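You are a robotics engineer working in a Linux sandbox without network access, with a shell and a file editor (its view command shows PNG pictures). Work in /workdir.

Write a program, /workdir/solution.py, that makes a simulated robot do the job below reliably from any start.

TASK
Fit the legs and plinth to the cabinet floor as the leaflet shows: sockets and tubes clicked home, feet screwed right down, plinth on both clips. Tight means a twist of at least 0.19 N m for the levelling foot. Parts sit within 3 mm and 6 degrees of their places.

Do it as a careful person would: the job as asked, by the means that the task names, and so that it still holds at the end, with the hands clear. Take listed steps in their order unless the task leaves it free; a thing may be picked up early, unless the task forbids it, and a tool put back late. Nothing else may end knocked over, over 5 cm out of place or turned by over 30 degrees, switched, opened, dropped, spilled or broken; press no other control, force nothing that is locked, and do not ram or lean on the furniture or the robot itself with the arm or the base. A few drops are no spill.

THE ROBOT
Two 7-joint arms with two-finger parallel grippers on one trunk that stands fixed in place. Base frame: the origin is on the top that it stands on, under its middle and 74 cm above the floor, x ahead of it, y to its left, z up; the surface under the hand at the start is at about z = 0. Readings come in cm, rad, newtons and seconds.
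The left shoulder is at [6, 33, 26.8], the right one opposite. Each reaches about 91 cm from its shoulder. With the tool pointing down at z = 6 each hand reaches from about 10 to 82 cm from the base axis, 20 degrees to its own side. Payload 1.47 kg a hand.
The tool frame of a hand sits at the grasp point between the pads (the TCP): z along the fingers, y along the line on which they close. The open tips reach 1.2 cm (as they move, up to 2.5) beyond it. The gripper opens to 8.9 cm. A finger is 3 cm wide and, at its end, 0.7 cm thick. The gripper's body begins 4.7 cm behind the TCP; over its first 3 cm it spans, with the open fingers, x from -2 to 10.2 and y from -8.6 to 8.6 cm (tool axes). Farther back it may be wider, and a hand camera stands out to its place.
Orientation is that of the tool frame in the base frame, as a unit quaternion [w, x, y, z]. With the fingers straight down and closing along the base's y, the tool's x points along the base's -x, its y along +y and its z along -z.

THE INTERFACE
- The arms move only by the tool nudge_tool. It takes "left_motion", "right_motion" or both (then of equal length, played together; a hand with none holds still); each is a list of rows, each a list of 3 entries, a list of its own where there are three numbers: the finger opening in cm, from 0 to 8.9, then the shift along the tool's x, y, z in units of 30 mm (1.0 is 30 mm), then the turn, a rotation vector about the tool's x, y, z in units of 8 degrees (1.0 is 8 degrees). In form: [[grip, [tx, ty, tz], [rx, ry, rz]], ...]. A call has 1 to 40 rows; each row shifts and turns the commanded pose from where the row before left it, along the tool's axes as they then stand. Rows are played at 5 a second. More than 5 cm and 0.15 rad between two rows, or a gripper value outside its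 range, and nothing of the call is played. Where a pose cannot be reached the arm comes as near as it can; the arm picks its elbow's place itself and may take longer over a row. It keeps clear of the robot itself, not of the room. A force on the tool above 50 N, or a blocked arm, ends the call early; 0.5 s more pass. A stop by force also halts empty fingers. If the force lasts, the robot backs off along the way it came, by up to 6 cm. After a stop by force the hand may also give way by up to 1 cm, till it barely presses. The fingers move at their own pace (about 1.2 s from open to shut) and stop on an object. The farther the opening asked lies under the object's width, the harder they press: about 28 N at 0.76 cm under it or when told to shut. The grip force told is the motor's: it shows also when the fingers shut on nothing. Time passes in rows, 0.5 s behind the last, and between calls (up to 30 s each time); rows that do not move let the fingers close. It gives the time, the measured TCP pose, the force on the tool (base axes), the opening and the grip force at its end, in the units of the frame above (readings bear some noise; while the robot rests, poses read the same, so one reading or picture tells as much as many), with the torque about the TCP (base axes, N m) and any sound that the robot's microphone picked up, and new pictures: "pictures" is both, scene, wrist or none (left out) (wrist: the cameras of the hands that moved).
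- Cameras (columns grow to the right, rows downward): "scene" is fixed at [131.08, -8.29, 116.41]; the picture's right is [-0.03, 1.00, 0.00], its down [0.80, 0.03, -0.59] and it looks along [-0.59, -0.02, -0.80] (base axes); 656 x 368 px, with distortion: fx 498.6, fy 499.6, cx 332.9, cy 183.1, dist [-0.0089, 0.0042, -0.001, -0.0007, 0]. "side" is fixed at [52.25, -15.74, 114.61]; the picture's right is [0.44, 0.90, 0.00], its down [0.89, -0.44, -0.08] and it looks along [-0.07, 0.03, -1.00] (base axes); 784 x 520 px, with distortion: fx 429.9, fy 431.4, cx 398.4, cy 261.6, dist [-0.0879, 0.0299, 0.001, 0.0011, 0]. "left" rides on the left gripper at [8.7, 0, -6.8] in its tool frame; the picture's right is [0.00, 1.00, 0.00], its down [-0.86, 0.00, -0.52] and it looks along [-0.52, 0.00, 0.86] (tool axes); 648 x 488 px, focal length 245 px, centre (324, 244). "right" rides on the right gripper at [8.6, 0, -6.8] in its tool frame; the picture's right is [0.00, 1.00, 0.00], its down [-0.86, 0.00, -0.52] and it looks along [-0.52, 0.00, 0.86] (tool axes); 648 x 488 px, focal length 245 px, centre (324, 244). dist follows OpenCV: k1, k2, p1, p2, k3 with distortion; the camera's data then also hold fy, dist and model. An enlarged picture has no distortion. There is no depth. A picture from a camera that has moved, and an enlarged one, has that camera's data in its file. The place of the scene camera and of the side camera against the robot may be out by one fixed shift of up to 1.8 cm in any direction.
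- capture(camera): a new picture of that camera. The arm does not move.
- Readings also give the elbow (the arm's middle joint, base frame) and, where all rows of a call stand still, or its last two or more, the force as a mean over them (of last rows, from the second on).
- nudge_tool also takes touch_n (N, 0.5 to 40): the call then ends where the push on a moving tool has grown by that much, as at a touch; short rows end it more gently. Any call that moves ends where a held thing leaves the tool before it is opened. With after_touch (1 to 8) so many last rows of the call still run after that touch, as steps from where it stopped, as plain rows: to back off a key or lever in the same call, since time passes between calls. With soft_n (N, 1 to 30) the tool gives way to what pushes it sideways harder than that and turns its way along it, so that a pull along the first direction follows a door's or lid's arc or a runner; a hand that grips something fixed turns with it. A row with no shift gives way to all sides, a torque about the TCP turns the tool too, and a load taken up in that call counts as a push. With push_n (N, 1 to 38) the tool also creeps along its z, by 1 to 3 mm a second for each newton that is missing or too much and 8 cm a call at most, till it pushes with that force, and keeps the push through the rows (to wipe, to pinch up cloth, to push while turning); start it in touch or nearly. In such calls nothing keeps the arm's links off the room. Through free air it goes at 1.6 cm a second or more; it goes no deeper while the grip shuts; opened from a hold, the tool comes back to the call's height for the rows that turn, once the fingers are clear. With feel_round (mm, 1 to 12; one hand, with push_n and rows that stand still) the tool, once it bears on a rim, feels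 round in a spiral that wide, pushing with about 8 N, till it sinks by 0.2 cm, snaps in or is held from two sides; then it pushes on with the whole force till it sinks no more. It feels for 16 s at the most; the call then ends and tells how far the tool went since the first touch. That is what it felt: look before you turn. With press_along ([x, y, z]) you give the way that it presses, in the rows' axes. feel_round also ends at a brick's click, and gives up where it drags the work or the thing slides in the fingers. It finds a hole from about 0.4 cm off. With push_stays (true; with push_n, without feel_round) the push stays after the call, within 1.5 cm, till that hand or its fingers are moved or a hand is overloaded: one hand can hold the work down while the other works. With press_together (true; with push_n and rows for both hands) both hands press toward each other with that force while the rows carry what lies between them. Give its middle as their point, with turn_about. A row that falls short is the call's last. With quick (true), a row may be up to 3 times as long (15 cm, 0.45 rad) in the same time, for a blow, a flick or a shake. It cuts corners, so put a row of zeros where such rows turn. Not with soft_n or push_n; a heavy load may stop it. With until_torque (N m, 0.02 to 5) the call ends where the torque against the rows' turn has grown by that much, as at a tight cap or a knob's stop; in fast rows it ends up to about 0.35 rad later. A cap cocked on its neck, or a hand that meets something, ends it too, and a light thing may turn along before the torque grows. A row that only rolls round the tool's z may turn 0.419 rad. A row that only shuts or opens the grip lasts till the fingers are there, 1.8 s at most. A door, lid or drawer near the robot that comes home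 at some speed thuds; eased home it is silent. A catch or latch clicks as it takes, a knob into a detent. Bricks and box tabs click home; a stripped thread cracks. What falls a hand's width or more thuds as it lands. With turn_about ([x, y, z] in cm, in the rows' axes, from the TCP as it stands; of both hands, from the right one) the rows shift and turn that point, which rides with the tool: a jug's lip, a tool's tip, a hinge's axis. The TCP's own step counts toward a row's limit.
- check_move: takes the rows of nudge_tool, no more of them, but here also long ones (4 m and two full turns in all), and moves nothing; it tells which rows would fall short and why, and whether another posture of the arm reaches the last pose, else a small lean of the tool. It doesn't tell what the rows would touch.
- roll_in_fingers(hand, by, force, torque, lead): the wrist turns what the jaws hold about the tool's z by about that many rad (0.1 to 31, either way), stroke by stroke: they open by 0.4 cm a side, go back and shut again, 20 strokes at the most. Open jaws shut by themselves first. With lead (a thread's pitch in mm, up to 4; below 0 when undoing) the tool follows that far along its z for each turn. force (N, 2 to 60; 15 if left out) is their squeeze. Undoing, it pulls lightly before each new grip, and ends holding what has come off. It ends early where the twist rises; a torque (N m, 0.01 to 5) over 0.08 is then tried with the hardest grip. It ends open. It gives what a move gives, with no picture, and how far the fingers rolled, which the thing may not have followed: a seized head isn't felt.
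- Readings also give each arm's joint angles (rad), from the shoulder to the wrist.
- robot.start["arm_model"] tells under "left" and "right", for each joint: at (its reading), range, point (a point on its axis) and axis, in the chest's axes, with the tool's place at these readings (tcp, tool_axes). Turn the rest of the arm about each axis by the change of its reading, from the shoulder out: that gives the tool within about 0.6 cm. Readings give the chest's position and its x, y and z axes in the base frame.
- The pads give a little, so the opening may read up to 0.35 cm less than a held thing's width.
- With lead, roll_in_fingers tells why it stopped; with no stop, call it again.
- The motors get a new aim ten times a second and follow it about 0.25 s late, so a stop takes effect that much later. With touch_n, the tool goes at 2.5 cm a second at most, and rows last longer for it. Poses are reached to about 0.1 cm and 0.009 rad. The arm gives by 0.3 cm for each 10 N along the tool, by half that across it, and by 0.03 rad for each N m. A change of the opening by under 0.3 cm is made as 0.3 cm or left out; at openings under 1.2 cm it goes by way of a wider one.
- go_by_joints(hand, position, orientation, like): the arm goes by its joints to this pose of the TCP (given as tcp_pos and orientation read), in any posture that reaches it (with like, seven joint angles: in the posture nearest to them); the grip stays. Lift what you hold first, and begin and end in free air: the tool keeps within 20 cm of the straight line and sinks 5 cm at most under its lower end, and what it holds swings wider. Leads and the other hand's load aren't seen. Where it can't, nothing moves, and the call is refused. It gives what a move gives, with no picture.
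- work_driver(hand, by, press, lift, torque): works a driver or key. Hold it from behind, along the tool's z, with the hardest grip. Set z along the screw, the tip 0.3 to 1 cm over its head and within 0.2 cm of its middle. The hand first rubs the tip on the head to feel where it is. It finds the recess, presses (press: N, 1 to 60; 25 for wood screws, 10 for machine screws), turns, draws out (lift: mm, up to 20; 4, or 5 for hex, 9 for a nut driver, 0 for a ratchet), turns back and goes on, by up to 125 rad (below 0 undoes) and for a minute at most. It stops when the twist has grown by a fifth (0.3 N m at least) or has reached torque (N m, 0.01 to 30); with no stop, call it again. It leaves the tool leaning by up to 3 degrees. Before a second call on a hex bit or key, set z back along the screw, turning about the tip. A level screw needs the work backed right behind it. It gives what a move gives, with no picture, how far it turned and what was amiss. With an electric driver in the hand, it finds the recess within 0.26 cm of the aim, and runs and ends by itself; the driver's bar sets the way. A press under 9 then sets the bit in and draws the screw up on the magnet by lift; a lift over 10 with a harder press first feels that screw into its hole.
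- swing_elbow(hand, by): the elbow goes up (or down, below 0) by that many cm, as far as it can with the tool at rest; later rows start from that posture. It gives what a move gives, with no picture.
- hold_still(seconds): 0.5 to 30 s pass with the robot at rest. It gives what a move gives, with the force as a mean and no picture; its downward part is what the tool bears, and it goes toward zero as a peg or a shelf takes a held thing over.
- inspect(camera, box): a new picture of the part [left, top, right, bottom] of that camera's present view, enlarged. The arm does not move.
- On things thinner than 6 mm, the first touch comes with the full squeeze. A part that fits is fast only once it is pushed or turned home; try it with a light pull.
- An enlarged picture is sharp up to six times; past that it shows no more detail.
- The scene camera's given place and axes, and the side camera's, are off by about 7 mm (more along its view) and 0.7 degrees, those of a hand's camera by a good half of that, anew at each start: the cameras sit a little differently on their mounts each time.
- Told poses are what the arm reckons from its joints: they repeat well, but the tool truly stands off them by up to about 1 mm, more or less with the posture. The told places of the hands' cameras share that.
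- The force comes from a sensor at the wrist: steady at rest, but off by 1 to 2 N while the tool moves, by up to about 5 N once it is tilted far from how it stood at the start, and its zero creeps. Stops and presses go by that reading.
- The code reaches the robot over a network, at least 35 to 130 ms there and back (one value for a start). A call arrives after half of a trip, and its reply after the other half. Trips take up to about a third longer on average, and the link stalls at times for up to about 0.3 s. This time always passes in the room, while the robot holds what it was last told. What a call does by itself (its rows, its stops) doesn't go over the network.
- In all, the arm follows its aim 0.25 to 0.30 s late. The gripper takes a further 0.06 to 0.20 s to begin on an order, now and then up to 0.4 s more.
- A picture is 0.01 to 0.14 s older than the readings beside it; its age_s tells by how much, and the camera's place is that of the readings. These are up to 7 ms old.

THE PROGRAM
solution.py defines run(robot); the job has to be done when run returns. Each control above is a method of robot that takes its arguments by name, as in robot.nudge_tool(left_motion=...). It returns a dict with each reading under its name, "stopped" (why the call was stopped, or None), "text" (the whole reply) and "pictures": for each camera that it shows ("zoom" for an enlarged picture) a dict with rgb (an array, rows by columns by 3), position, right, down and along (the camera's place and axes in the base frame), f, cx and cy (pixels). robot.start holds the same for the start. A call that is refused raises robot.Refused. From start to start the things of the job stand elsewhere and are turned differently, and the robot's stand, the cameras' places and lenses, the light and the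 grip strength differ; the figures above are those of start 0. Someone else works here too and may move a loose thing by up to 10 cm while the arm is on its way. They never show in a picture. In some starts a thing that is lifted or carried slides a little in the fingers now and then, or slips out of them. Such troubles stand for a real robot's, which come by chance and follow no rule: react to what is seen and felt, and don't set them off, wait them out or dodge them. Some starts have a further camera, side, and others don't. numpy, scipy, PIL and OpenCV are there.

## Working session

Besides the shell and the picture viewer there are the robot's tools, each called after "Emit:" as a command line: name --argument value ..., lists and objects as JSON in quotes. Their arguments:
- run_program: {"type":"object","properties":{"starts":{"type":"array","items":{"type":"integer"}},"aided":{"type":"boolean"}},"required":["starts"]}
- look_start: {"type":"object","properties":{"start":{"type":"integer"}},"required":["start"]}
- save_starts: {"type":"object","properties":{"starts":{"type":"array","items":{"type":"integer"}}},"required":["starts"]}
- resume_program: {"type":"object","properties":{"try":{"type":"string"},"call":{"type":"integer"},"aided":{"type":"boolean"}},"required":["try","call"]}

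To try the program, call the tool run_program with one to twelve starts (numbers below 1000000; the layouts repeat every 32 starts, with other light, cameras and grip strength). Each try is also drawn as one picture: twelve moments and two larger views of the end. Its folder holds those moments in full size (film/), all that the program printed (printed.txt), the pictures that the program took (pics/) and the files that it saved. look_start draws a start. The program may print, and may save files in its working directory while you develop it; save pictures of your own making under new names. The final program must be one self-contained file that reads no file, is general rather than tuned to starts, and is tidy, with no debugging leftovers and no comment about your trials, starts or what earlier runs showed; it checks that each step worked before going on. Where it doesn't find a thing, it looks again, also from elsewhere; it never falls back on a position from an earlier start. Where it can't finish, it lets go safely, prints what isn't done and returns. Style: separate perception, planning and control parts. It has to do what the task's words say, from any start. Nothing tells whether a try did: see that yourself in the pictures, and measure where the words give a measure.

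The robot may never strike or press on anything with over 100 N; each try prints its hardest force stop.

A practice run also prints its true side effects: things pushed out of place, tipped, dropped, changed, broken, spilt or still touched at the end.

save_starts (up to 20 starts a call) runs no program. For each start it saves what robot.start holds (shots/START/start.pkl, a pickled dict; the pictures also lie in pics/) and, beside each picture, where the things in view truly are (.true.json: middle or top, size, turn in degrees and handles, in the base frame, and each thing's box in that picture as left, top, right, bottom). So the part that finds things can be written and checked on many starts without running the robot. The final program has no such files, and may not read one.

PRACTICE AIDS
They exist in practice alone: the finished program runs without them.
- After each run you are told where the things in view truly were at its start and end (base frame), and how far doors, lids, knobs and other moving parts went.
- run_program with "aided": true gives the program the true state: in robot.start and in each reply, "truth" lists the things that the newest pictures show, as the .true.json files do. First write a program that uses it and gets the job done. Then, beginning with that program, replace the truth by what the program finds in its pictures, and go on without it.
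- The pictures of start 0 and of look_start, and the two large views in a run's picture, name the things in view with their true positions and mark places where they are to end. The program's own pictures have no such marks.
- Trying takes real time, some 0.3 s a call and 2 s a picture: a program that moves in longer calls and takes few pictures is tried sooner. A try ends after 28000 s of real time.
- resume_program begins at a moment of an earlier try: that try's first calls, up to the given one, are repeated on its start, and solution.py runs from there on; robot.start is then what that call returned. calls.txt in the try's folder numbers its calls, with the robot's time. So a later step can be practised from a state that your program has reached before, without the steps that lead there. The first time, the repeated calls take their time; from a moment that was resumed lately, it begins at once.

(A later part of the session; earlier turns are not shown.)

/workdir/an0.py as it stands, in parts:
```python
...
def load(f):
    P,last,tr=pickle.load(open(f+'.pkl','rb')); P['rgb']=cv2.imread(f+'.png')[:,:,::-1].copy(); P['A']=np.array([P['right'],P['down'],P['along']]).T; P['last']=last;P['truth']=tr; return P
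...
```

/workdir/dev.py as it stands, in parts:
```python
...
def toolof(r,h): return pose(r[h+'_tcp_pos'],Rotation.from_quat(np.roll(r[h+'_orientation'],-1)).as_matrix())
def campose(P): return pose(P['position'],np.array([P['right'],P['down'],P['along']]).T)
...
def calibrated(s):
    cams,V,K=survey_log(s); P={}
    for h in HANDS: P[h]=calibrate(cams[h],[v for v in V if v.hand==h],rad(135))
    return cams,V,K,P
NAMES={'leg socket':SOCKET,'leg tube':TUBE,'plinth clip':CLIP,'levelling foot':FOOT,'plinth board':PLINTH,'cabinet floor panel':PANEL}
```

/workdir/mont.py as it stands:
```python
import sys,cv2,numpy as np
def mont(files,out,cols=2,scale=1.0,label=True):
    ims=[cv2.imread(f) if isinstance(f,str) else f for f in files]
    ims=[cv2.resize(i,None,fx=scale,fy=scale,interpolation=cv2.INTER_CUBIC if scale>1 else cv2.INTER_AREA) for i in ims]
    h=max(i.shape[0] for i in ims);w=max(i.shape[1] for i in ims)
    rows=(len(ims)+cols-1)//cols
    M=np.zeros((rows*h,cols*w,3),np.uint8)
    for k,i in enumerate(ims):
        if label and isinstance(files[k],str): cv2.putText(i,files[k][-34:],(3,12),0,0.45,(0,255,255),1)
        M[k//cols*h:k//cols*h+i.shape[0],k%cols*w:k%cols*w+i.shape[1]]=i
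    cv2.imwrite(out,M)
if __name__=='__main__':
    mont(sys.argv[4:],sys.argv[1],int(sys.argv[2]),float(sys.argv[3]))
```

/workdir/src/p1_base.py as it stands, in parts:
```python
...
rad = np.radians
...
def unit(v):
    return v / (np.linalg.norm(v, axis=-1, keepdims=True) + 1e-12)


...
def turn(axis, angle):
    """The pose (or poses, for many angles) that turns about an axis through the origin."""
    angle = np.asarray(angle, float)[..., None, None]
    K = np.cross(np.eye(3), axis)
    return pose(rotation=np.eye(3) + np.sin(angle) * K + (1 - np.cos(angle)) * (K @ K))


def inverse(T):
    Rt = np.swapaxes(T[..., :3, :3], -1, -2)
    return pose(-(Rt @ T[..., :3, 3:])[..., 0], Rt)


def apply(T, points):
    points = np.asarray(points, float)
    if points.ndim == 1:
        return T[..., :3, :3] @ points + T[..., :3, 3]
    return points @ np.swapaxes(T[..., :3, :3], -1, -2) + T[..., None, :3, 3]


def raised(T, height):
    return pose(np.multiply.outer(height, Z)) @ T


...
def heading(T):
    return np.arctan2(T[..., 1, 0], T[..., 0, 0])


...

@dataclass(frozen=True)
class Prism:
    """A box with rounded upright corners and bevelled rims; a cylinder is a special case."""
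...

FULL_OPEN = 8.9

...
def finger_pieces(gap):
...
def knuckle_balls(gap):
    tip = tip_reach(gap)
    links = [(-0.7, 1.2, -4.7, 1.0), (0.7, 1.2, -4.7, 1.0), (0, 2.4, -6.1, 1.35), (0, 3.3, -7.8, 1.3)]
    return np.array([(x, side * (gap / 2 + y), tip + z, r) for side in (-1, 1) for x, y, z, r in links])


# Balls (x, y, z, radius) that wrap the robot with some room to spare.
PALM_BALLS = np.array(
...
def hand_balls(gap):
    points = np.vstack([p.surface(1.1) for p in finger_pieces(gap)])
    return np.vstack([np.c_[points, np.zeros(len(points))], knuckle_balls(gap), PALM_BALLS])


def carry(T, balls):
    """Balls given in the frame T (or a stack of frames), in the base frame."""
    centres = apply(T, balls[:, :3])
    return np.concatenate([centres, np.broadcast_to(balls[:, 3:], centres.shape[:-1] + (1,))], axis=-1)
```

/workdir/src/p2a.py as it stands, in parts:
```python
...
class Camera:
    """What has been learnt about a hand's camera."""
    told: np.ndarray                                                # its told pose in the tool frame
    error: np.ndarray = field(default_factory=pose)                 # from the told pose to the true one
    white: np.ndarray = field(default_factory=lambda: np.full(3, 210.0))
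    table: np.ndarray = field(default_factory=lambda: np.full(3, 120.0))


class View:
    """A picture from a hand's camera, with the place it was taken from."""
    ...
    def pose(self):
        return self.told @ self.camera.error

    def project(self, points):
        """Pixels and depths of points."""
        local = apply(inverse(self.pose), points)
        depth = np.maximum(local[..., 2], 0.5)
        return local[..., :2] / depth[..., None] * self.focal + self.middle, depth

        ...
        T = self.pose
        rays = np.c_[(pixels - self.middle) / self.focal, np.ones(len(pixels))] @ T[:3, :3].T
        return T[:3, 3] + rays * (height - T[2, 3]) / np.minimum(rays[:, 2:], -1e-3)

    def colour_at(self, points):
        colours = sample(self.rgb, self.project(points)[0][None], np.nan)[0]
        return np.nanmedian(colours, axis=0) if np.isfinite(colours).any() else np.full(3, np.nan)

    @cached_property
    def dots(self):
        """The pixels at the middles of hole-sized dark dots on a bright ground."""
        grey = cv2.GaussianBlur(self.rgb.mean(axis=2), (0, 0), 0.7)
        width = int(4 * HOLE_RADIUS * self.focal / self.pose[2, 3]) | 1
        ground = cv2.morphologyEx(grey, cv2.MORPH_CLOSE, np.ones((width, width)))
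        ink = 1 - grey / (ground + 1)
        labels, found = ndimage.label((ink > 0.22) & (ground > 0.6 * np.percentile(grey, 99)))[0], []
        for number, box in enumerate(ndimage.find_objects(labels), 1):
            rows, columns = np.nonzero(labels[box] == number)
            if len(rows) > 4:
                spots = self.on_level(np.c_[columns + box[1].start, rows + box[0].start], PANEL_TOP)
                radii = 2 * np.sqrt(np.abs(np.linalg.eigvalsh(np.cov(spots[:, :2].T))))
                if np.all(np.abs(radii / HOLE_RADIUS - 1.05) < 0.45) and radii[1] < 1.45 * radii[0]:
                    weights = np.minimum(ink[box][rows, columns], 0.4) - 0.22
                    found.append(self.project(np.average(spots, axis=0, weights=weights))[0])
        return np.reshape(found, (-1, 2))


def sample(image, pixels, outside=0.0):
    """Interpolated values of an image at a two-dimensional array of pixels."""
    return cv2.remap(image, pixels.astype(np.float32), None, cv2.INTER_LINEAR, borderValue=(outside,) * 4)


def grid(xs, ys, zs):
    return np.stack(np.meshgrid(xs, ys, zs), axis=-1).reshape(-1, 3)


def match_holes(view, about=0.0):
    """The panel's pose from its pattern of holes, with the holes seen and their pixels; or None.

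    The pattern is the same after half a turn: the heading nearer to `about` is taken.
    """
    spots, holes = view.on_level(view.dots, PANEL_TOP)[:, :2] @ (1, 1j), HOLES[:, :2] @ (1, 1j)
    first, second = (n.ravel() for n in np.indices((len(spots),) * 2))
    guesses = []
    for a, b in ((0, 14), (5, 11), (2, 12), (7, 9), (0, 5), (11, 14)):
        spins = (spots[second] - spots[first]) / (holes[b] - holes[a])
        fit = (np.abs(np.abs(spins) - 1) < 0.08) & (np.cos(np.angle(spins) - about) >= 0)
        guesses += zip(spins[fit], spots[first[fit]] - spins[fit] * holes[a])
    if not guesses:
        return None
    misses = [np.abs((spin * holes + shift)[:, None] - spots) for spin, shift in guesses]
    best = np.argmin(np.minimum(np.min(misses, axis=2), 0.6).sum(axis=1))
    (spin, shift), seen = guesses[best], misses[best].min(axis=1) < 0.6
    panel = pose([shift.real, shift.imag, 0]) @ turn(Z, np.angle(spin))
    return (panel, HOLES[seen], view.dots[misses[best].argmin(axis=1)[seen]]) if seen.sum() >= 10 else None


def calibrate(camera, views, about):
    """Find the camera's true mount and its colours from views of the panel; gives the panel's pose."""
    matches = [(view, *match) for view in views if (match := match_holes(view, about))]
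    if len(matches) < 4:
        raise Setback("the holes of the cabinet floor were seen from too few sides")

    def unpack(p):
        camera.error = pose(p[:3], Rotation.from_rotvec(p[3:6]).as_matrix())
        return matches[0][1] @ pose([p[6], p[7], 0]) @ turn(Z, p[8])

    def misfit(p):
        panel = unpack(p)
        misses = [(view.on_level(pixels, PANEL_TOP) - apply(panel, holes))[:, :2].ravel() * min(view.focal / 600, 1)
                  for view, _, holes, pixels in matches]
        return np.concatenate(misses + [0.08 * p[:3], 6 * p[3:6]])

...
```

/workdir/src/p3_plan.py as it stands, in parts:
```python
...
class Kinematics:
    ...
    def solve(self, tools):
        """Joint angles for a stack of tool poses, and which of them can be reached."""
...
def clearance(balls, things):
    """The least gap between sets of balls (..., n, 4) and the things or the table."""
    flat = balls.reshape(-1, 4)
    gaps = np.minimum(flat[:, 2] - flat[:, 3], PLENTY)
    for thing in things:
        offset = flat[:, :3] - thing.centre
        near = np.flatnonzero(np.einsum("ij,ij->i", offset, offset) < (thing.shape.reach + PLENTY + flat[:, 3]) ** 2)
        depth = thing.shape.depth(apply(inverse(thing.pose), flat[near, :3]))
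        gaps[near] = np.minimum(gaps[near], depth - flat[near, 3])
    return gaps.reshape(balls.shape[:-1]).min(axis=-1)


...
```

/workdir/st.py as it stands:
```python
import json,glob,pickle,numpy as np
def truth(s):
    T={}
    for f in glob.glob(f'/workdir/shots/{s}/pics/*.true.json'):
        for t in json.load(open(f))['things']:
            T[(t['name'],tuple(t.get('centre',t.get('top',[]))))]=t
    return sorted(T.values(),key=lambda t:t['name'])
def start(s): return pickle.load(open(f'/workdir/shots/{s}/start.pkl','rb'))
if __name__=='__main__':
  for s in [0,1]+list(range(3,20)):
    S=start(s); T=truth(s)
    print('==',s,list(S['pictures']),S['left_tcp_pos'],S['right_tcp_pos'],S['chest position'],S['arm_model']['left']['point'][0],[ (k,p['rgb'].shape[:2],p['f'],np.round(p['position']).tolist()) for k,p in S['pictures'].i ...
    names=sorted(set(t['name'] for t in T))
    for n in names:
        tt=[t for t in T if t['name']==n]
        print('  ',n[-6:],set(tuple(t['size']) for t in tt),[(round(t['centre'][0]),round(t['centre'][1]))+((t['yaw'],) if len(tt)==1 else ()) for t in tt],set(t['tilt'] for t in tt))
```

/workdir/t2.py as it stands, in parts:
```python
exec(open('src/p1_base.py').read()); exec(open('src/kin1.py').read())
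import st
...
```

View /workdir/tmp/m.png

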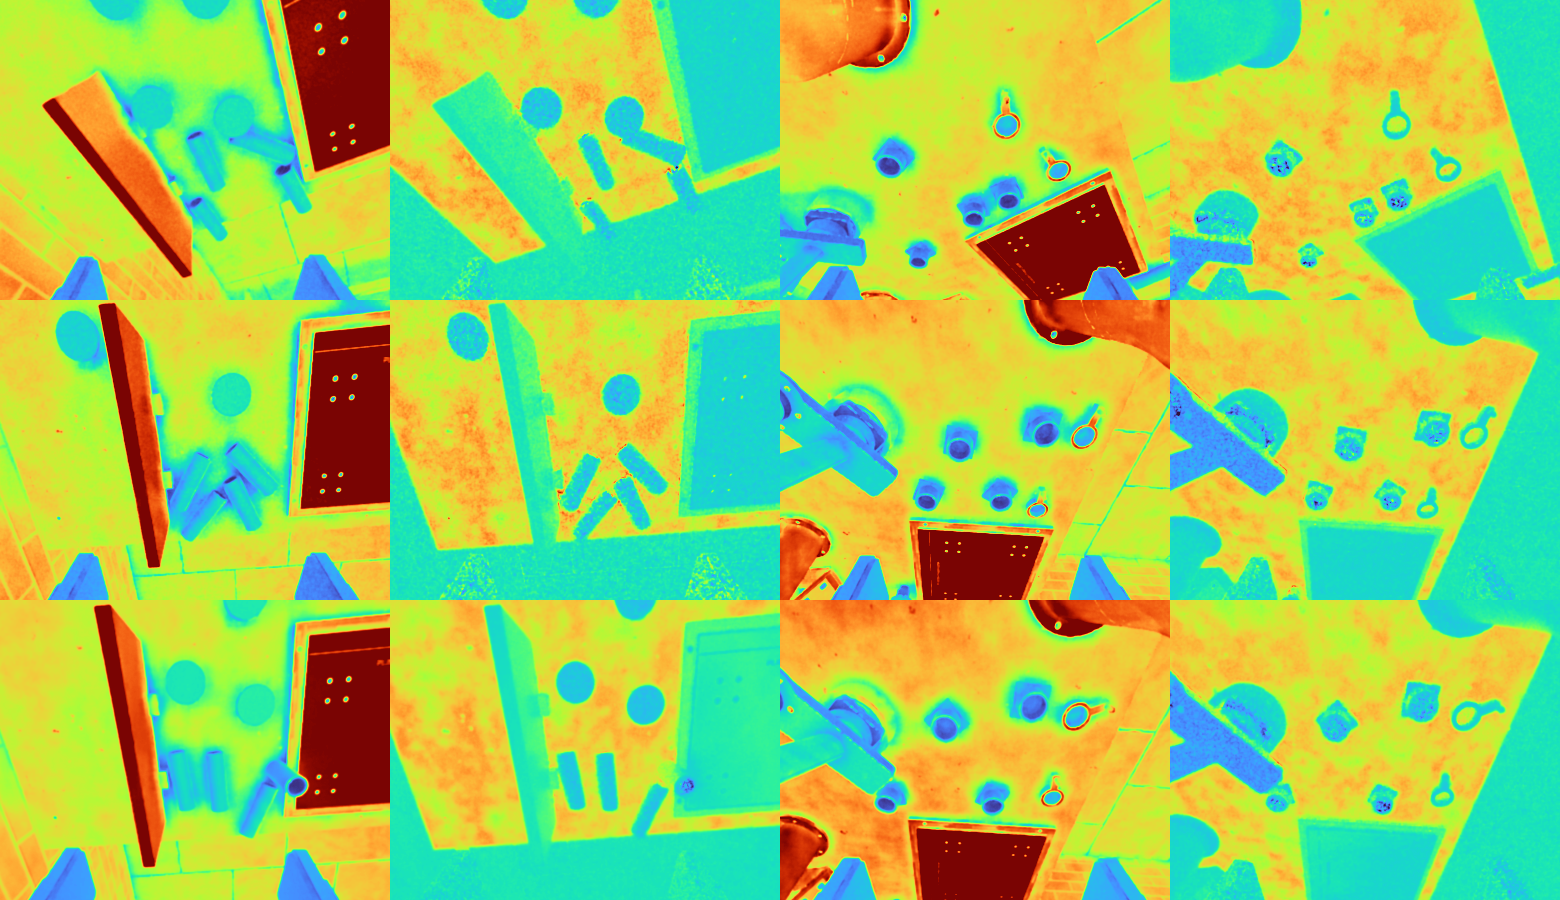

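```bash
cd /workdir && python3 - <<'E'
s=open('src/p1_base.py').read()
i=s.index('@dataclass(frozen=True)\nclass Prism'); j=s.index('FULL_OPEN = 8.9')
s=s[:i]+'''def grid(xs, ys, zs):
    return np.stack(np.meshgrid(xs, ys, zs), axis=-1).reshape(-1, 3).astype(float)


def spaced(low, high, spacing):
    """The middles of equal steps from low to high, each at most `spacing` long."""
    count = int(abs(high - low) / spacing) + 1
    return low + (np.arange(count) + 0.5) * (high - low) / count


@dataclass(frozen=True)
class Prism:
    """An upright box or, if round, an upright cylinder, perhaps with a bore of the given radius."""
    x: tuple
    y: tuple
    z: tuple
    round: bool = False
    bore: float = 0.0

    @cached_property
    def centre(self):
        return np.mean([self.x, self.y, self.z], axis=1)

    @cached_property
    def half(self):
        return np.ptp([self.x, self.y, self.z], axis=1) / 2

    @cached_property
    def vertices(self):
        if self.round:
            return np.vstack([self.rim(self.half[0] / 3)[0] + z * Z for z in self.z])
        return grid(self.x, self.y, self.z)

    @lru_cache(maxsize=None)
    def rim(self, spacing, inset=0.0):
        """Points round the outline at z = 0, and the outline's direction at each."""
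        half = np.maximum(self.half - inset, 0.01) * (1, 1, 0)
        if self.round:
            frames = turn(Z, spaced(0, 2 * np.pi, min(spacing / half[0], 2)))
            points, along = frames[:, :3, 0] * half[0], frames[:, :3, 1]
        else:
            sides = [(step * way + side * half * (1 - way), way) for way in (X, Y) for side in (-1, 1)
                     for step in spaced(-half @ way, half @ way, spacing)]
            points, along = np.swapaxes(sides, 0, 1)
        return points + self.centre * (1, 1, 0), along

    def surface(self, spacing, inset=0.0):
        """Points on the side walls, about `spacing` apart."""
        reach = max(self.half[2] - max(inset, 0), 0)
        heights = self.centre[2] + np.linspace(-reach, reach, int(2 * reach / spacing + 1.7))
        return np.vstack([self.rim(spacing, inset)[0] + z * Z for z in heights])

    def edges(self, eye, spacing):
        """Points on the edges as seen from the eye, hidden ones too, and their directions."""
        rims = [self.rim(spacing)] + [self.rim(spacing, self.half[0] - self.bore)] * (self.bore > 0)
        lines = [(points + z * Z, along) for points, along in rims for z in self.z]
        corners = grid(self.x, self.y, [0])
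        if self.round:
            sight = (eye - self.centre) * (1, 1, 0)
            aside = np.arccos(min(self.half[0] / np.linalg.norm(sight), 1))
            corners = self.centre * (1, 1, 0) + apply(turn(Z, [-aside, aside]), unit(sight) * self.half[0])
        upright = (corners[:, None] + np.outer(spaced(*self.z, spacing), Z)).reshape(-1, 3)
        return [np.vstack(column) for column in zip(*lines, (upright, 0 * upright + Z))]

    def depth(self, points, hollow=False):
        """Signed distance of points from the surface; the bore counts only if `hollow`."""
        x, y, z = np.moveaxis(np.abs(points - self.centre), -1, 0)
        if self.round:
            radius = np.sqrt(x * x + y * y)
            side = radius - self.half[0]
            side = np.maximum(side, self.bore - radius) if hollow and self.bore else side
        else:
            side = corner_distance(x - self.half[0], y - self.half[1])
        return corner_distance(side, z - self.half[2])


def corner_distance(a, b):
    return np.where((a > 0) & (b > 0), np.sqrt(a * a + b * b), np.maximum(a, b))


def cylinder(radius, low, high, at=(0, 0), bore=0.0):
    return Prism((at[0] - radius, at[0] + radius), (at[1] - radius, at[1] + radius), (low, high), True, bore)


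def block(length, width, low, high):
    return Prism((-length / 2, length / 2), (-width / 2, width / 2), (low, high))


@dataclass(frozen=True, eq=False)
class Shape:
    """A kind of thing. Its z axis is upright once it is fitted, with z = 0 at its lowest point."""
    name: str
    pieces: tuple           # the fingers hold the first one
    colour: str = ""
    width: float = 0.0      # between the fingers
    holds: tuple = ()       # (height on the axis, distance from the fingertips) of the pinch
    symmetry: int = 1       # equal turns about z; 0 for a round thing
    rests: tuple = (0,)     # the leans, about x and in degrees, in which it can lie

    @cached_property
    def vertices(self):
        return np.vstack([p.vertices for p in self.pieces])

    @cached_property
    def centre(self):
        return (self.vertices.min(axis=0) + self.vertices.max(axis=0)) / 2

    @cached_property
    def reach(self):
        return np.linalg.norm(self.vertices - self.centre, axis=1).max()

    @cached_property
    def skin(self):
        corners = [p.vertices for p in self.pieces if not p.round]
        return np.vstack(corners + [p.surface(max(1.2, self.reach / 7)) for p in self.pieces])

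    def depth(self, points, hollow=False):
        """Signed distance of points (in the shape's own frame) from its surface."""
        return np.min([piece.depth(points, hollow) for piece in self.pieces], axis=0)

    def lying(self, rest):
        """The pose in which it lies on the table with that lean, its middle over the origin."""
        T = turn(X, rad(rest)) @ pose(-self.centre)
        return raised(T, -apply(T, self.vertices)[:, 2].min())


@dataclass(eq=False)
class Thing:
    shape: Shape
    pose: np.ndarray
    fitted: bool = False

    @property
    def centre(self):
        return apply(self.pose, self.shape.centre)

    def depth(self, points, hollow=False):
        return self.shape.depth(apply(inverse(self.pose), points), hollow)


PANEL_TOP = 1.8
STATIONS = np.array([(10, 6), (-10, 6), (10, -9), (-10, -9)], float)    # the first two face the plinth
PEGS = np.array([(1.4, 1.4), (-1.4, 1.4), (-1.4, -1.4), (1.4, -1.4)])
HOLES = np.c_[(STATIONS[:, None] + PEGS).reshape(-1, 2), np.full(16, PANEL_TOP)]
HOLE_RADIUS = 0.43

SOCKET = Shape("socket", (cylinder(2.0, 1.4, 4.1, bore=1.6), block(5, 5, 0.9, 1.4),
                          *(cylinder(0.4, 0, 0.9, tuple(at)) for at in PEGS)),
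               "dark", 4.0, ((3.1, 1.4), (3.5, 0.9)), 4, (0, 100, 180))
TUBE = Shape("tube", (cylinder(1.55, 0, 10.4, bore=1.25),),
             "dark", 3.1, ((9.0, 1.3), (8.0, 0.9), (6.8, 0.9), (5.6, 0.9), (8.0, 0.4), (6.8, 0.4)), 0, (0, 90))
CLIP = Shape("clip", (cylinder(2.0, 0, 1.6, bore=1.6), Prism((-0.5, 0.5), (1.9, 4.8), (0, 1.6)),
                      cylinder(0.35, 1.6, 3.8, (0, 4.2))),
             "grey", 4.0, ((1.3, 0.65), (1.4, 0.3)), 1, (0, 160))
FOOT = Shape("foot", (cylinder(2.8, 4.1, 4.9), cylinder(1.7, 1.4, 4.1), cylinder(1.15, 0, 1.4)),
             "dark", 5.6, ((4.5, 1.0),), 0, (0, 68, 180))
PLINTH = Shape("plinth", (block(29.8, 1.6, 0, 14.2), *(cylinder(0.8, 5.0, 6.4, (x, -1.9), 0.5) for x in (-10, 10))),
               "white", 1.6, ((12.4, 1.8),))
PANEL = Shape("panel", (block(30, 27, 0, PANEL_TOP), block(33.4, 30.4, 0, 1.4)))
LEAFLET = Shape("leaflet", tuple(Prism((-21, 21), (14.5 * k / 8, 19.3), (26.5 * k / 8, 26.5 * (k + 1) / 8))
                                 for k in range(8)), "any")
MAST = Shape("mast", (cylinder(6.5, 0, 14), Prism((-30, 4), (-4.5, 4.5), (0, 110))))
COLUMN = Shape("column", (cylinder(6.8, 0, 33),))

'''+s[j:]
s=s.replace("points = np.vstack([p.surface(1.1) for p in finger_pieces(gap)])","points = np.vstack([(*p.vertices, *p.surface(1.3)) for p in finger_pieces(gap)])")
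open('src/p1_base.py','w').write(s)
s=open('src/p2a.py').read()
i=s.index('def grid('); j=s.index('def match_holes')
s=s[:i]+s[j:]
s=s.replace("    table: np.ndarray = field(default_factory=lambda: np.full(3, 120.0))\n","")
s=s.replace('''    @cached_property
    def dots(self):''','''    @cached_property
    def features(self):
        """Brightness, greenness and blueness, the last two freed of shade and colour cast."""
        rgb = cv2.GaussianBlur(self.rgb, (0, 0), 0.7) / self.camera.white
        red, green, blue = np.moveaxis(np.log(cv2.GaussianBlur(rgb, (0, 0), 0.6) + 0.04), -1, 0)
        return np.dstack([rgb.mean(axis=2), green - (red + blue) / 2, blue - red]).astype(np.float32)

    @cached_property
    def likeness(self):
        """For each colour of thing, how much each pixel looks like it, from 0 to 1."""
        light, green, blue = np.moveaxis(self.features, -1, 0)
        thing = ramp(green, 0.14, 0.07)
        return {"any": thing, "dark": thing * ramp(light, 0.48, 0.38), "white": thing * ramp(light, 0.72, 0.9),
                "grey": thing * ramp(light, 0.25, 0.38) * ramp(blue, -0.12, -0.04)}

    @cached_property
    def open_sight(self):
        """1 at the pixels that the robot itself does not cover."""
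        sight = np.ones(self.rgb.shape[:2], np.float32)
        tool = self.told @ inverse(self.camera.told)
        for piece in (*finger_pieces(self.gap), PALM):
            corners = piece.vertices + 0.15 * np.sign(piece.vertices - piece.centre)
            blank_hull(sight, self.project(apply(tool, corners))[0])
        balls = np.vstack([carry(tool, knuckle_balls(self.gap)), self.arms])
        pixels, depths = self.project(balls[:, :3])
        for pixel, depth, radius in zip(pixels, depths, np.maximum(balls[:, 3], 1)):
            if depth > radius:
                cv2.circle(sight, tuple(pixel.astype(int).tolist()), int(1.15 * self.focal * radius / depth), 0, -1)
        return sight

    def shows(self, points):
        return sample(self.open_sight, self.project(points)[0][None])[0] > 0.99

    @cached_property
    def dots(self):''')
s=s.replace('''def match_holes''','''def ramp(values, zero, one):
    return np.clip((values - zero) / (one - zero), 0, 1)


def blank_hull(image, pixels):
    cv2.fillConvexPoly(image, cv2.convexHull(np.clip(np.round(pixels), -2e4, 2e4).astype(np.int32)), 0)


def match_holes''')
open('src/p2a.py','w').write(s)
s=open('src/p1_base.py').read()
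s=s.replace("# Balls (x, y, z, radius)","PALM = Prism((-2.5, 2.5), (-5.2, 5.2), (-9, -4.7))\n\n# Balls (x, y, z, radius)")
open('src/p1_base.py','w').write(s)
E
cat > src/p2b.py <<'E'


def hidden_by(thing, points, eye, margin):
    """Which points the thing, grown by the margin, hides from the eye."""
    rays, reach = unit(eye - points), thing.shape.reach + max(margin, 0)
    along = np.einsum("ij,ij->i", thing.centre - points, rays)
    aside = np.linalg.norm(points + along[:, None] * rays - thing.centre, axis=1)
    near = np.flatnonzero((aside < reach) & (along > -reach))
    steps = np.linspace(np.maximum(along[near] - reach, 0.12), along[near] + reach, int(14 + 2 * reach)).T
    hidden = np.zeros(len(points), bool)
    if len(near):
        hidden[near] = thing.depth(points[near, None] + steps[..., None] * rays[near, None], True).min(axis=1) < margin
    return hidden


def visible_edges(thing, view, others):
    """Points on the thing's edges that the view shows, and the edges' directions."""
    eye, spacing = view.pose[:3, 3], 0.2 + thing.shape.reach / 40
    edges = [piece.edges(apply(inverse(thing.pose), eye), min(spacing, 0.3 * piece.half.max()))
             for piece in thing.shape.pieces]
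    points, along = (np.vstack(column) for column in zip(*edges))
    points, along = apply(thing.pose, points), along @ thing.pose[:3, :3].T
    seen = np.flatnonzero(view.shows(points))
    for cover, margin in [(thing, -0.02)] + [(other, 0.1) for other in others]:
        seen = seen[~hidden_by(cover, points[seen], eye, margin)]
    return points[seen], along[seen]


STEPS = 16      # samples to each side of an edge


def edge_profiles(thing, view, others, freedoms, reach):
    """For each visible edge point: the contrast across the edge within `reach`, in STEPS steps to
    each side, and by how many steps each freedom shifts the edge."""
    points, along = visible_edges(thing, view, others)
    if not len(points):
        return np.zeros((0, 2 * STEPS + 1)), np.zeros((0, len(freedoms)))
    pixels, depths = view.project(points)
    tangents = unit(view.project(points + 0.01 * along)[0] - pixels)
    normals = tangents[:, ::-1] * (1, -1)
    step = np.maximum(reach * view.focal / depths / STEPS, 0.25)[:, None]
    line = pixels[:, None] + (np.arange(-STEPS, STEPS + 1) * step)[..., None] * normals[:, None]
    across, beside = (np.maximum(step, 1) * normals)[:, None], (1.5 * np.maximum(step, 1) * tangents)[:, None]
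    outer, inner = (sum(sample(view.features, line + side * across + k * beside) for k in (-1, 0, 1)) / 3
                    for side in (1, -1))
    change = (outer - inner) * (1, 1.5, 0.7)
    change[..., 0] /= 0.25 + (outer[..., 0] + inner[..., 0]) / 2
    contrast = np.linalg.norm(change, axis=2)
    contrast *= (sample(view.open_sight, line + 3 * across) * sample(view.open_sight, line - 3 * across)) > 0.99
    moved = points + 0.01 * (freedoms[:, None, :3] + np.cross(freedoms[:, None, 3:], points - thing.centre))
    return contrast, (100 * (view.project(moved)[0] - pixels) * normals / step).sum(axis=2).T


def best_step(merit, shifts, spread, rng):
    """Search at random, ever more narrowly, for the move that puts most edges on contrast."""
    best, rows = np.zeros(shifts.shape[1]), np.arange(len(merit))
    padded = np.pad(merit, ((0, 0), (1, 1)), constant_values=np.median(merit))
    for narrowing in (1, 0.45, 0.2, 0.08):
        tries = np.vstack([best, best + narrowing * spread * rng.uniform(-1, 1, (60 * len(best), len(best)))])
        columns = np.clip(np.round(tries @ shifts.T).astype(int) + STEPS + 1, 0, 2 * STEPS + 2)
        best = tries[np.argmax(padded[rows, columns].sum(axis=1))]
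    return best


def ridges(contrast):
    """Where each profile of contrast has a peak, and the peak's place to a fraction of a step."""
    left, middle, right = contrast[:, :-2], contrast[:, 1:-1], contrast[:, 2:]
    peak = (middle > left) & (middle >= right) & (left > 0) & (right > 0) & (middle > 0.06)
    peak &= middle > 0.6 * ndimage.maximum_filter1d(contrast, STEPS // 2 + 1)[:, 1:-1]
    places = np.arange(1 - STEPS, STEPS) + (right - left) / np.maximum(4 * middle - 2 * left - 2 * right, 1e-6)
    return np.where(peak, places, 1e3)


def fit_edges(thing, views, others, freedoms, reach):
    """Move the thing by up to about `reach` so that its edges lie on those in the views.

    A freedom is a shift and a turn about the thing's middle (six numbers). Gives the moved thing
    and the share of its edges that were found.
    """
    rng, found = np.random.default_rng(0), 0.0
    for span in [reach * share for share in (1, 0.7, 0.4) if reach * share > 0.25] + [0.25, 0.2]:
        profiles = [edge_profiles(thing, view, others, freedoms, span) for view in views]
        contrast, shifts = (np.vstack(column) for column in zip(*profiles))
        if len(contrast) < 15:
            return thing, 0.0
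        few = slice(None, None, len(contrast) // 400 + 1)
        move = best_step(contrast[few] / (contrast[few] + 0.2), shifts[few], 0.8 * span, rng)
        places = ridges(contrast)
        for _ in range(4):
            apart = places - (shifts @ move)[:, None]
            miss = apart[np.arange(len(apart)), np.abs(apart).argmin(axis=1)]
            weighted = shifts.T * np.exp(-(miss / 3) ** 2)
            move += np.linalg.solve(weighted @ shifts + np.eye(len(move)) * (STEPS / span) ** 2, weighted @ miss)
        twist = move @ freedoms
        spin = Rotation.from_rotvec(twist[3:]).as_matrix()
        thing = Thing(thing.shape, pose(thing.centre + twist[:3], spin) @ pose(-thing.centre) @ thing.pose)
        found = np.mean(np.abs(miss) < 4)
    return thing, found


def freedoms_of(shape, shifts, turns):
    """Shifts along and turns about these axes, the turns scaled to move the shape's ends by about 1 cm."""
    return np.array([np.r_[axis, 0, 0, 0] for axis in shifts] + [np.r_[0, 0, 0, axis / shape.reach] for axis in turns])
E
cat >> dev.py <<'E'
def oldview(f,h):
    P,last,tr=pickle.load(open('/workdir/runs/'+f+'.pkl','rb')); P['rgb']=cv2.imread('/workdir/runs/'+f+'.png')[:,:,::-1].copy()
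    c=np.load('/workdir/tmp/cal0_%s.npy'%h[0]); cam=Camera(inverse(toolof(last,h))@campose(P),pose(c[:3],Rotation.from_rotvec(c[3:6]).as_matrix()),np.array([205,208,215.]))
    v=View(P,cam,last[h+'_finger_gap'],np.zeros((0,4))); v.truth,v.r=tr,last; return v
def draw(v,things,crop=None,size=500,others=(),mask=True):
    im=v.rgb[:,:,::-1].copy(); im=255*(im/255)**.7
    if mask: im[...,2]+=40*(1-v.open_sight)
    o,k=np.zeros(2),1.
    if crop is not None:
        uv=v.project(apply(crop.pose,crop.shape.vertices))[0]; c=(uv.min(0)+uv.max(0))/2; w=np.ptp(uv,axis=0).max()*1.3; k=size/w; o=c-w/2
        im=cv2.warpAffine(im,np.array([[k,0,-k*o[0]],[0,k,-k*o[1]]]),(size,size),flags=cv2.INTER_CUBIC)
    im=np.clip(im,0,255).astype(np.uint8)
    for t in things:
        p=visible_edges(t,v,[x for x in others if x is not t])[0]
        if len(p):
            for u in (v.project(p)[0]-o)*k: cv2.circle(im,tuple(np.round(u*16).astype(int).tolist()),16 if crop is not None else 0,(0,255,255),-1,cv2.LINE_AA if crop is not None else 8,4)
    return im
def true_thing(t):
    sh=NAMES[t['name']]; c=t['centre']
    if sh is TUBE and t['tilt']>45: return Thing(sh,pose([c[0],c[1],0])@turn(Z,rad(t['yaw']+90))@sh.lying(90))
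    return Thing(sh,pose([c[0],c[1],t['foot_top_z'][0]])@turn(Z,rad(t['yaw']))@sh.lying(0))
def truths(T): return [true_thing(t) for t in T if t['name'] in NAMES]
def centred(v,T,sh): return min([t for t in T if t.shape is sh],key=lambda t:np.linalg.norm(v.project(t.centre)[0]-v.size/2))
E
cat > tmp/v.py <<'E'
exec(open('dev.py').read())
T=truths(st.truth(0)); ims=[]
for sh,fs,h in((SOCKET,['003_start0/a1','003_start0/a4'],'left'),(CLIP,['003_start0/a2','003_start0/a3'],'left'),(FOOT,['004_start0/f0'],'right'),(TUBE,['003_start0/b2'],'right')):
    V=[oldview(f,h) for f in fs]; t=centred(V[0],T,sh); t0=time.time()
    r,q=fit_edges(t,V,[],freedoms_of(sh,[X,Y],[Z]),.6); print(sh.name,r.centre-t.centre,np.degrees(heading(r.pose)-heading(t.pose)),q,time.time()-t0)
    ims+=[draw(v,[r],r) for v in V]
mont(ims,'tmp/m.png',3,1)
E
python3 tmp/v.py
```

```text
socket [0.06 0.01 0.  ] -0.6586443339741613 0.49887133182844245 0.08675360679626465
clip [0.11 0.09 0.  ] -0.07175811873181785 0.4802955665024631 0.05777287483215332
foot [-0.03  0.06  0.  ] 9.455434090667445 0.644927536231884 0.02719902992248535
tube [-0.2   0.01  0.  ] -0.3422299330981062 0.6917293233082706 0.025583267211914062
```

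View /workdir/tmp/m.png

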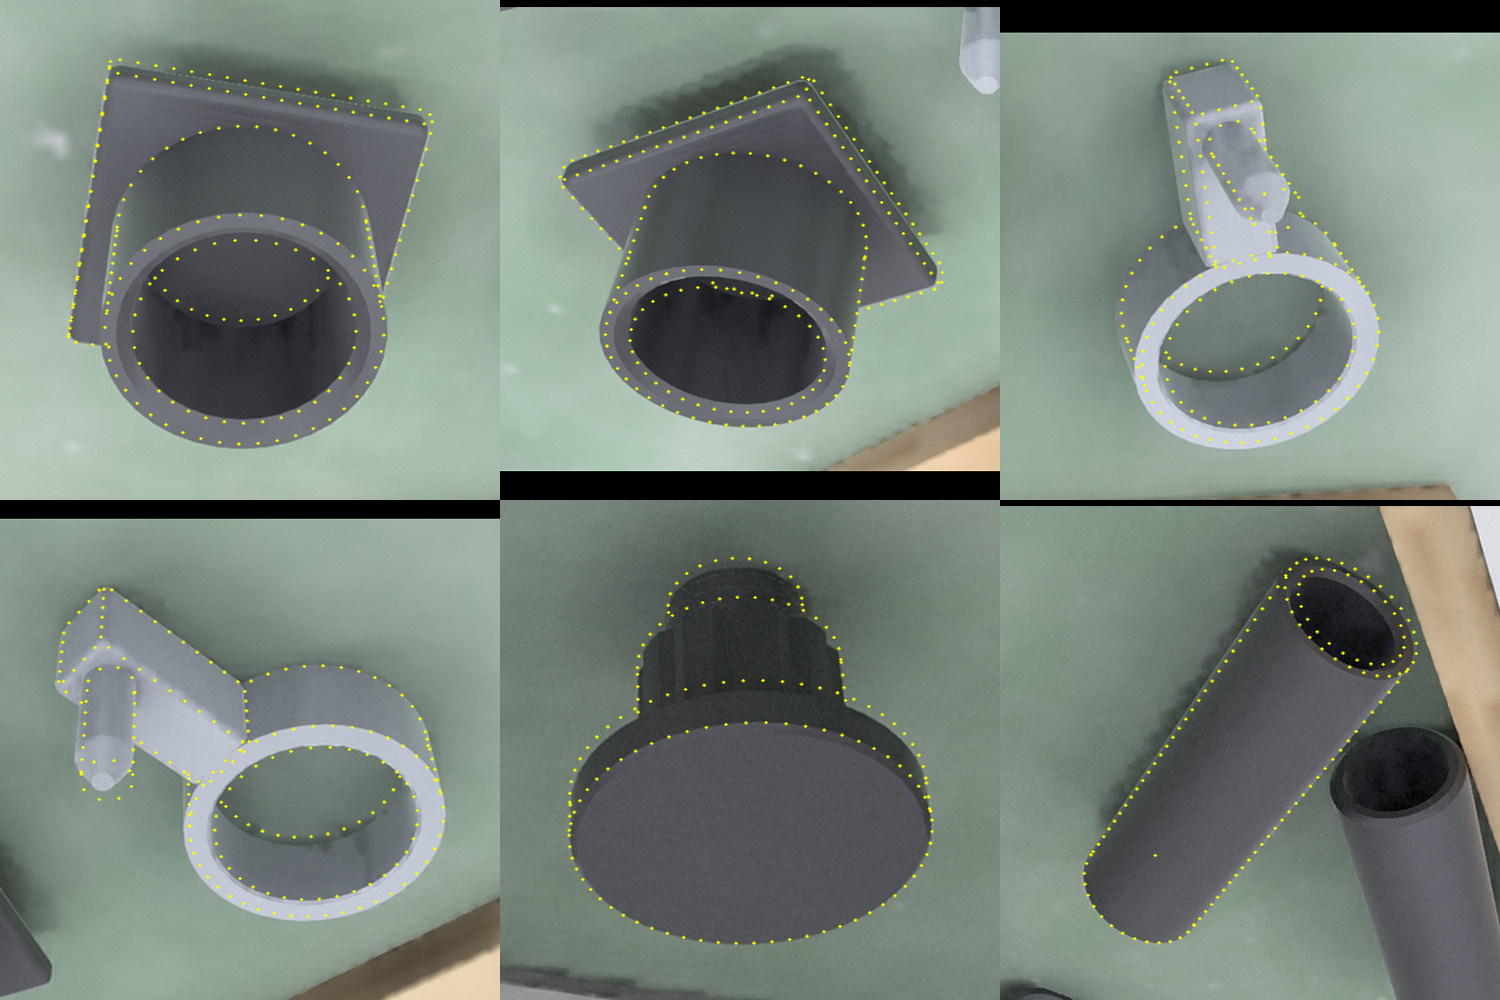

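```bash
cd /workdir && python3 - <<'E'
s=open('src/p1_base.py').read()
s=s.replace('''    bore: float = 0.0

''','''    bore: float = 0.0
    chamfer: float = 0.0    # how deep in the bore its edges lie

''')
s=s.replace('''        rims = [self.rim(spacing)] + [self.rim(spacing, self.half[0] - self.bore)] * (self.bore > 0)
        lines = [(points + z * Z, along) for points, along in rims for z in self.z]
''','''        points, along = self.rim(spacing)
        lines = [(points + z * Z, along) for z in self.z]
        if self.bore:
            points, along = self.rim(spacing, self.half[0] - self.bore)
            lines += [(points + z * Z, along) for z in (self.z[0], self.z[1] - self.chamfer)]
''')
s=s.replace('''def cylinder(radius, low, high, at=(0, 0), bore=0.0):
    return Prism((at[0] - radius, at[0] + radius), (at[1] - radius, at[1] + radius), (low, high), True, bore)''','''def cylinder(radius, low, high, at=(0, 0), bore=0.0, chamfer=0.0):
    return Prism(*((middle - radius, middle + radius) for middle in at), (low, high), True, bore, chamfer)''')
open('src/p1_base.py','w').write(s)
E
cat > dims.py <<'E'
exec(open('/workdir/dev.py').read())
def fitdims(make,p0,groups,free=None,iters=8,span=.25):
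    """groups: list of (pose, views, freedoms)"""
    p=np.array(p0,float); poses=[g[0] for g in groups]
    def pts(p,T,v,counts=None):
        sh=Shape('x',make(*p)); return visible_edges(Thing(sh,T),v,[])
    from scipy.spatial import cKDTree
    for it in range(iters):
        sp=span if it<iters//2 else span*.6
        rowsA=[];rowsb=[]; nf=[len(g[2]) for g in groups]; off=np.r_[0,np.cumsum(nf)]+len(p)
        for gi,(_,V,F) in enumerate(groups):
            th=Thing(Shape('x',make(*p)),poses[gi])
            for v in V:
                c,sh=edge_profiles(th,v,[],F,sp)
                if not len(c): continue
                pl=ridges(c); miss=pl[np.arange(len(pl)),np.abs(pl).argmin(1)]
                P,A=pts(p,th.pose,v); uv,d=v.project(P); n=unit(v.project(P+.01*A)[0]-uv)[:,::-1]*(1,-1); step=np.maximum(sp*v.focal/d/STEPS,.25)
                J=np.zeros((len(P),off[-1])); J[:,off[gi]:off[gi+1]]=sh
                for k in range(len(p)):
                    q=p.copy(); q[k]+=1e-5; P2=pts(q,th.pose,v)[0]; dd,ii=cKDTree(P2).query(P)
                    J[:,k]=np.where(dd<1e-3,((v.project(P2[ii])[0]-uv)*n).sum(1)/step/1e-5,0)
                rowsA.append(J);rowsb.append(miss)
        J=np.vstack(rowsA);m=np.concatenate(rowsb); w=np.exp(-(m/(8 if it<iters-2 else 4))**2); H=(J.T*w)@J+np.eye(J.shape[1])*2000
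        d=np.linalg.solve(H,(J.T*w)@m); p+=d[:len(p)]
        for gi,(_,V,F) in enumerate(groups):
            tw=d[off[gi]:off[gi+1]]@F; c=Thing(Shape('x',make(*p)),poses[gi]).centre
            poses[gi]=pose(c+tw[:3],Rotation.from_rotvec(tw[3:]).as_matrix())@pose(-c)@poses[gi]
    print(np.round(p,3).tolist(),'found',np.mean(np.abs(m)<4).round(2),'sd',np.round(3*np.sqrt(np.diag(np.linalg.inv(H)))[:len(p)],3).tolist())
    return [Thing(Shape('x',make(*p)),T) for T in poses]
E
cat > tmp/v.py <<'E'
exec(open('dims.py').read())
T=truths(st.truth(0)); ims=[]
def go(sh,fs,h,make,p0,show,span=.25):
    V=[oldview(f,h) for f in fs]; G={}
    for v in V: G.setdefault(centred(v,T,sh),[]).append(v)
    R=fitdims(make,p0,[(t.pose,W,freedoms_of(sh,[X,Y],[Z])) for t,W in G.items()],iters=14,span=span)
    for r,W in zip(R,G.values()): ims.extend(cv2.resize(draw(v,[r],r if sh is not PLINTH else None),(400,400)) for v in W if V.index(v) in show)
go(SOCKET,['003_start0/a1','003_start0/a4'],'left',lambda r,top,b,ch,w,lo,hi:(cylinder(r,hi,top,bore=b,chamfer=ch),block(w,w,lo,hi)),[2.03,4.1,1.62,.15,4.95,.95,1.45],[0])
go(CLIP,['003_start0/a2','003_start0/a3'],'left',lambda r,top,b,w,l,hi,pr,py:(cylinder(r,0,top,bore=b),Prism((-w,w),(1.9,l),(0,hi)),cylinder(pr,hi,3.4,(0,py))),[2.03,1.6,1.62,.55,4.8,1.6,.39,4.2],[0,1])
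go(FOOT,['004_start0/f0','004_start0/f1','003_start0/b6'],'right',lambda r,lo,hr,hl,sr:(cylinder(r,lo,4.9),cylinder(hr,hl,lo),cylinder(sr,0.1,hl)),[2.8,4.2,1.7,1.4,1.1],[0])
go(TUBE,['003_start0/b%d'%k for k in(1,2,4,5)],'right',lambda r,l,b:(cylinder(r,5.2-l,5.2+l,bore=b),),[1.55,5.2,1.2],[])
go(PLINTH,['004_start0/p%d'%k for k in(3,4,5,6)],'right',lambda L,w,top,r,lo,hi,x,y,b:(block(L,w,0,top),*(cylinder(r,lo,hi,(s*x,y),b) for s in(-1,1))),[29.8,1.6,14.2,.8,5,6.4,10,-1.9,.5],[0,1,2,3],.6)
mont(ims,'tmp/m.png',4,1)
E
python3 tmp/v.py
```

```text
[2.057, 4.094, 1.715, 0.265, 4.948, 0.985, 1.387] found 0.8 sd [0.003, 0.008, 0.009, 0.015, 0.007, 0.013, 0.009]
[2.07, 1.569, 1.658, 0.58, 4.817, 1.503, 0.396, 4.258] found 0.83 sd [0.003, 0.008, 0.004, 0.004, 0.01, 0.012, 0.005, 0.009]
[2.789, 4.293, 1.678, 1.539, 1.116] found 0.89 sd [0.002, 0.008, 0.006, 0.015, 0.007]
[1.557, 5.094, 1.202] found 0.44 sd [0.002, 0.006, 0.007]
[29.819, 1.591, 14.185, 0.854, 5.103, 5.956, 10.04, -1.893, 0.469] found 0.89 sd [0.018, 0.01, 0.008, 0.007, 0.033, 0.026, 0.011, 0.012, 0.01]
```

View /workdir/tmp/m.png

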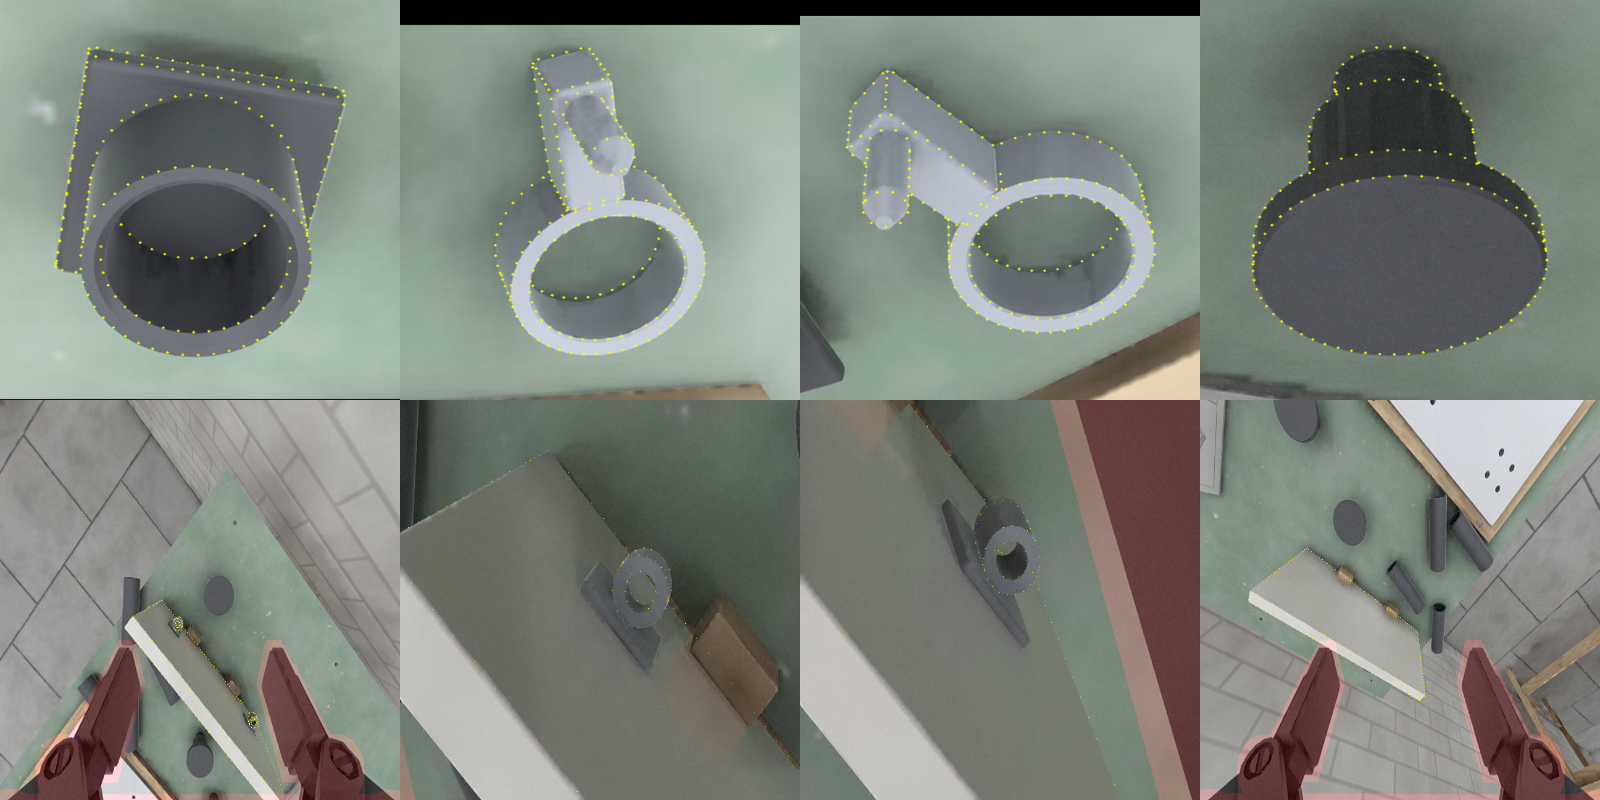

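```bash
cd /workdir && python3 - <<'E'
s=open('src/p1_base.py').read()
i=s.index('SOCKET = Shape('); j=s.index('PANEL = Shape(')
s=s[:i]+'''PIN_OUT, EYE_OUT = 4.25, 1.89     # from the leg's axis to the clip's pin, and on to the plinth's middle

SOCKET = Shape("socket", (cylinder(2.06, 1.39, 4.1, bore=1.63, chamfer=0.28), block(4.95, 4.95, 0.98, 1.39),
                          *(cylinder(0.4, 0, 0.98, tuple(at)) for at in PEGS)),
               "dark", 4.0, ((3.1, 1.4), (3.5, 0.9)), 4, (0, 100, 180))
TUBE = Shape("tube", (cylinder(1.555, 0, 10.4, bore=1.2),),
             "dark", 3.1, ((9.0, 1.3), (8.0, 0.9), (6.8, 0.9), (5.6, 0.9), (8.0, 0.4), (6.8, 0.4)), 0, (0, 90))
CLIP = Shape("clip", (cylinder(2.07, 0, 1.57, bore=1.66), Prism((-0.58, 0.58), (1.9, 4.82), (0, 1.5)),
                      cylinder(0.4, 1.5, 3.45, (0, PIN_OUT))),
             "grey", 4.0, ((1.3, 0.65), (1.4, 0.3)), 1, (0, 160))
FOOT = Shape("foot", (cylinder(2.79, 4.3, 4.9), cylinder(1.68, 1.54, 4.3), cylinder(1.12, 0, 1.54)),
             "dark", 5.6, ((4.5, 1.0),), 0, (0, 68, 180))
PLINTH = Shape("plinth", (block(29.8, 1.6, 0, 14.2), *(cylinder(0.85, 5, 6, (x, -EYE_OUT), 0.47) for x in (-10, 10))),
               "white", 1.6, ((12.4, 1.8),))
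'''+s[j:]
s=s.replace("HOLE_RADIUS = 0.43\n\nPIN_OUT","HOLE_RADIUS = 0.43\nRACK_FLOOR = 0.4\nPIN_OUT")
open('src/p1_base.py','w').write(s)
E
cat > tmp/v.py <<'E'
exec(open('dev.py').read())
import io,contextlib
ims=[]
LF={1:(33.0,-54.9,145),4:(34.8,-45.6,133),7:(40.0,-51.9,138),8:(36.9,-40.9,140),13:(27.6,-58.0,145),17:(29.0,-56.8,150)}
for s in (8,13):
    with contextlib.redirect_stdout(io.StringIO()): cams,V,K,P=calibrated(s)
    x,y,a=LF[s]; L=pose([x,y,0])@turn(Z,rad(a))@pose([0,-9.65,0])
    for v in [v for v in V if v.tag=='sur'][:3]:
        im=draw(v,[Thing(PANEL,P['right']),Thing(MAST,pose()),Thing(COLUMN,pose([6,-33,0]))])
        for p in ([(-21,0,0),(21,0,0),(21,13.4,26.5),(-21,13.4,26.5)],[(-21,0,0),(21,0,0),(21,19.3,0),(-21,19.3,0)]):
            cv2.polylines(im,[v.project(apply(L,p))[0].round().astype(np.int32)],True,(0,0,255))
        ims.append(im)
mont(ims,'tmp/m.png',3,.85)
E
python3 tmp/v.py
```

```text
(no output)
```

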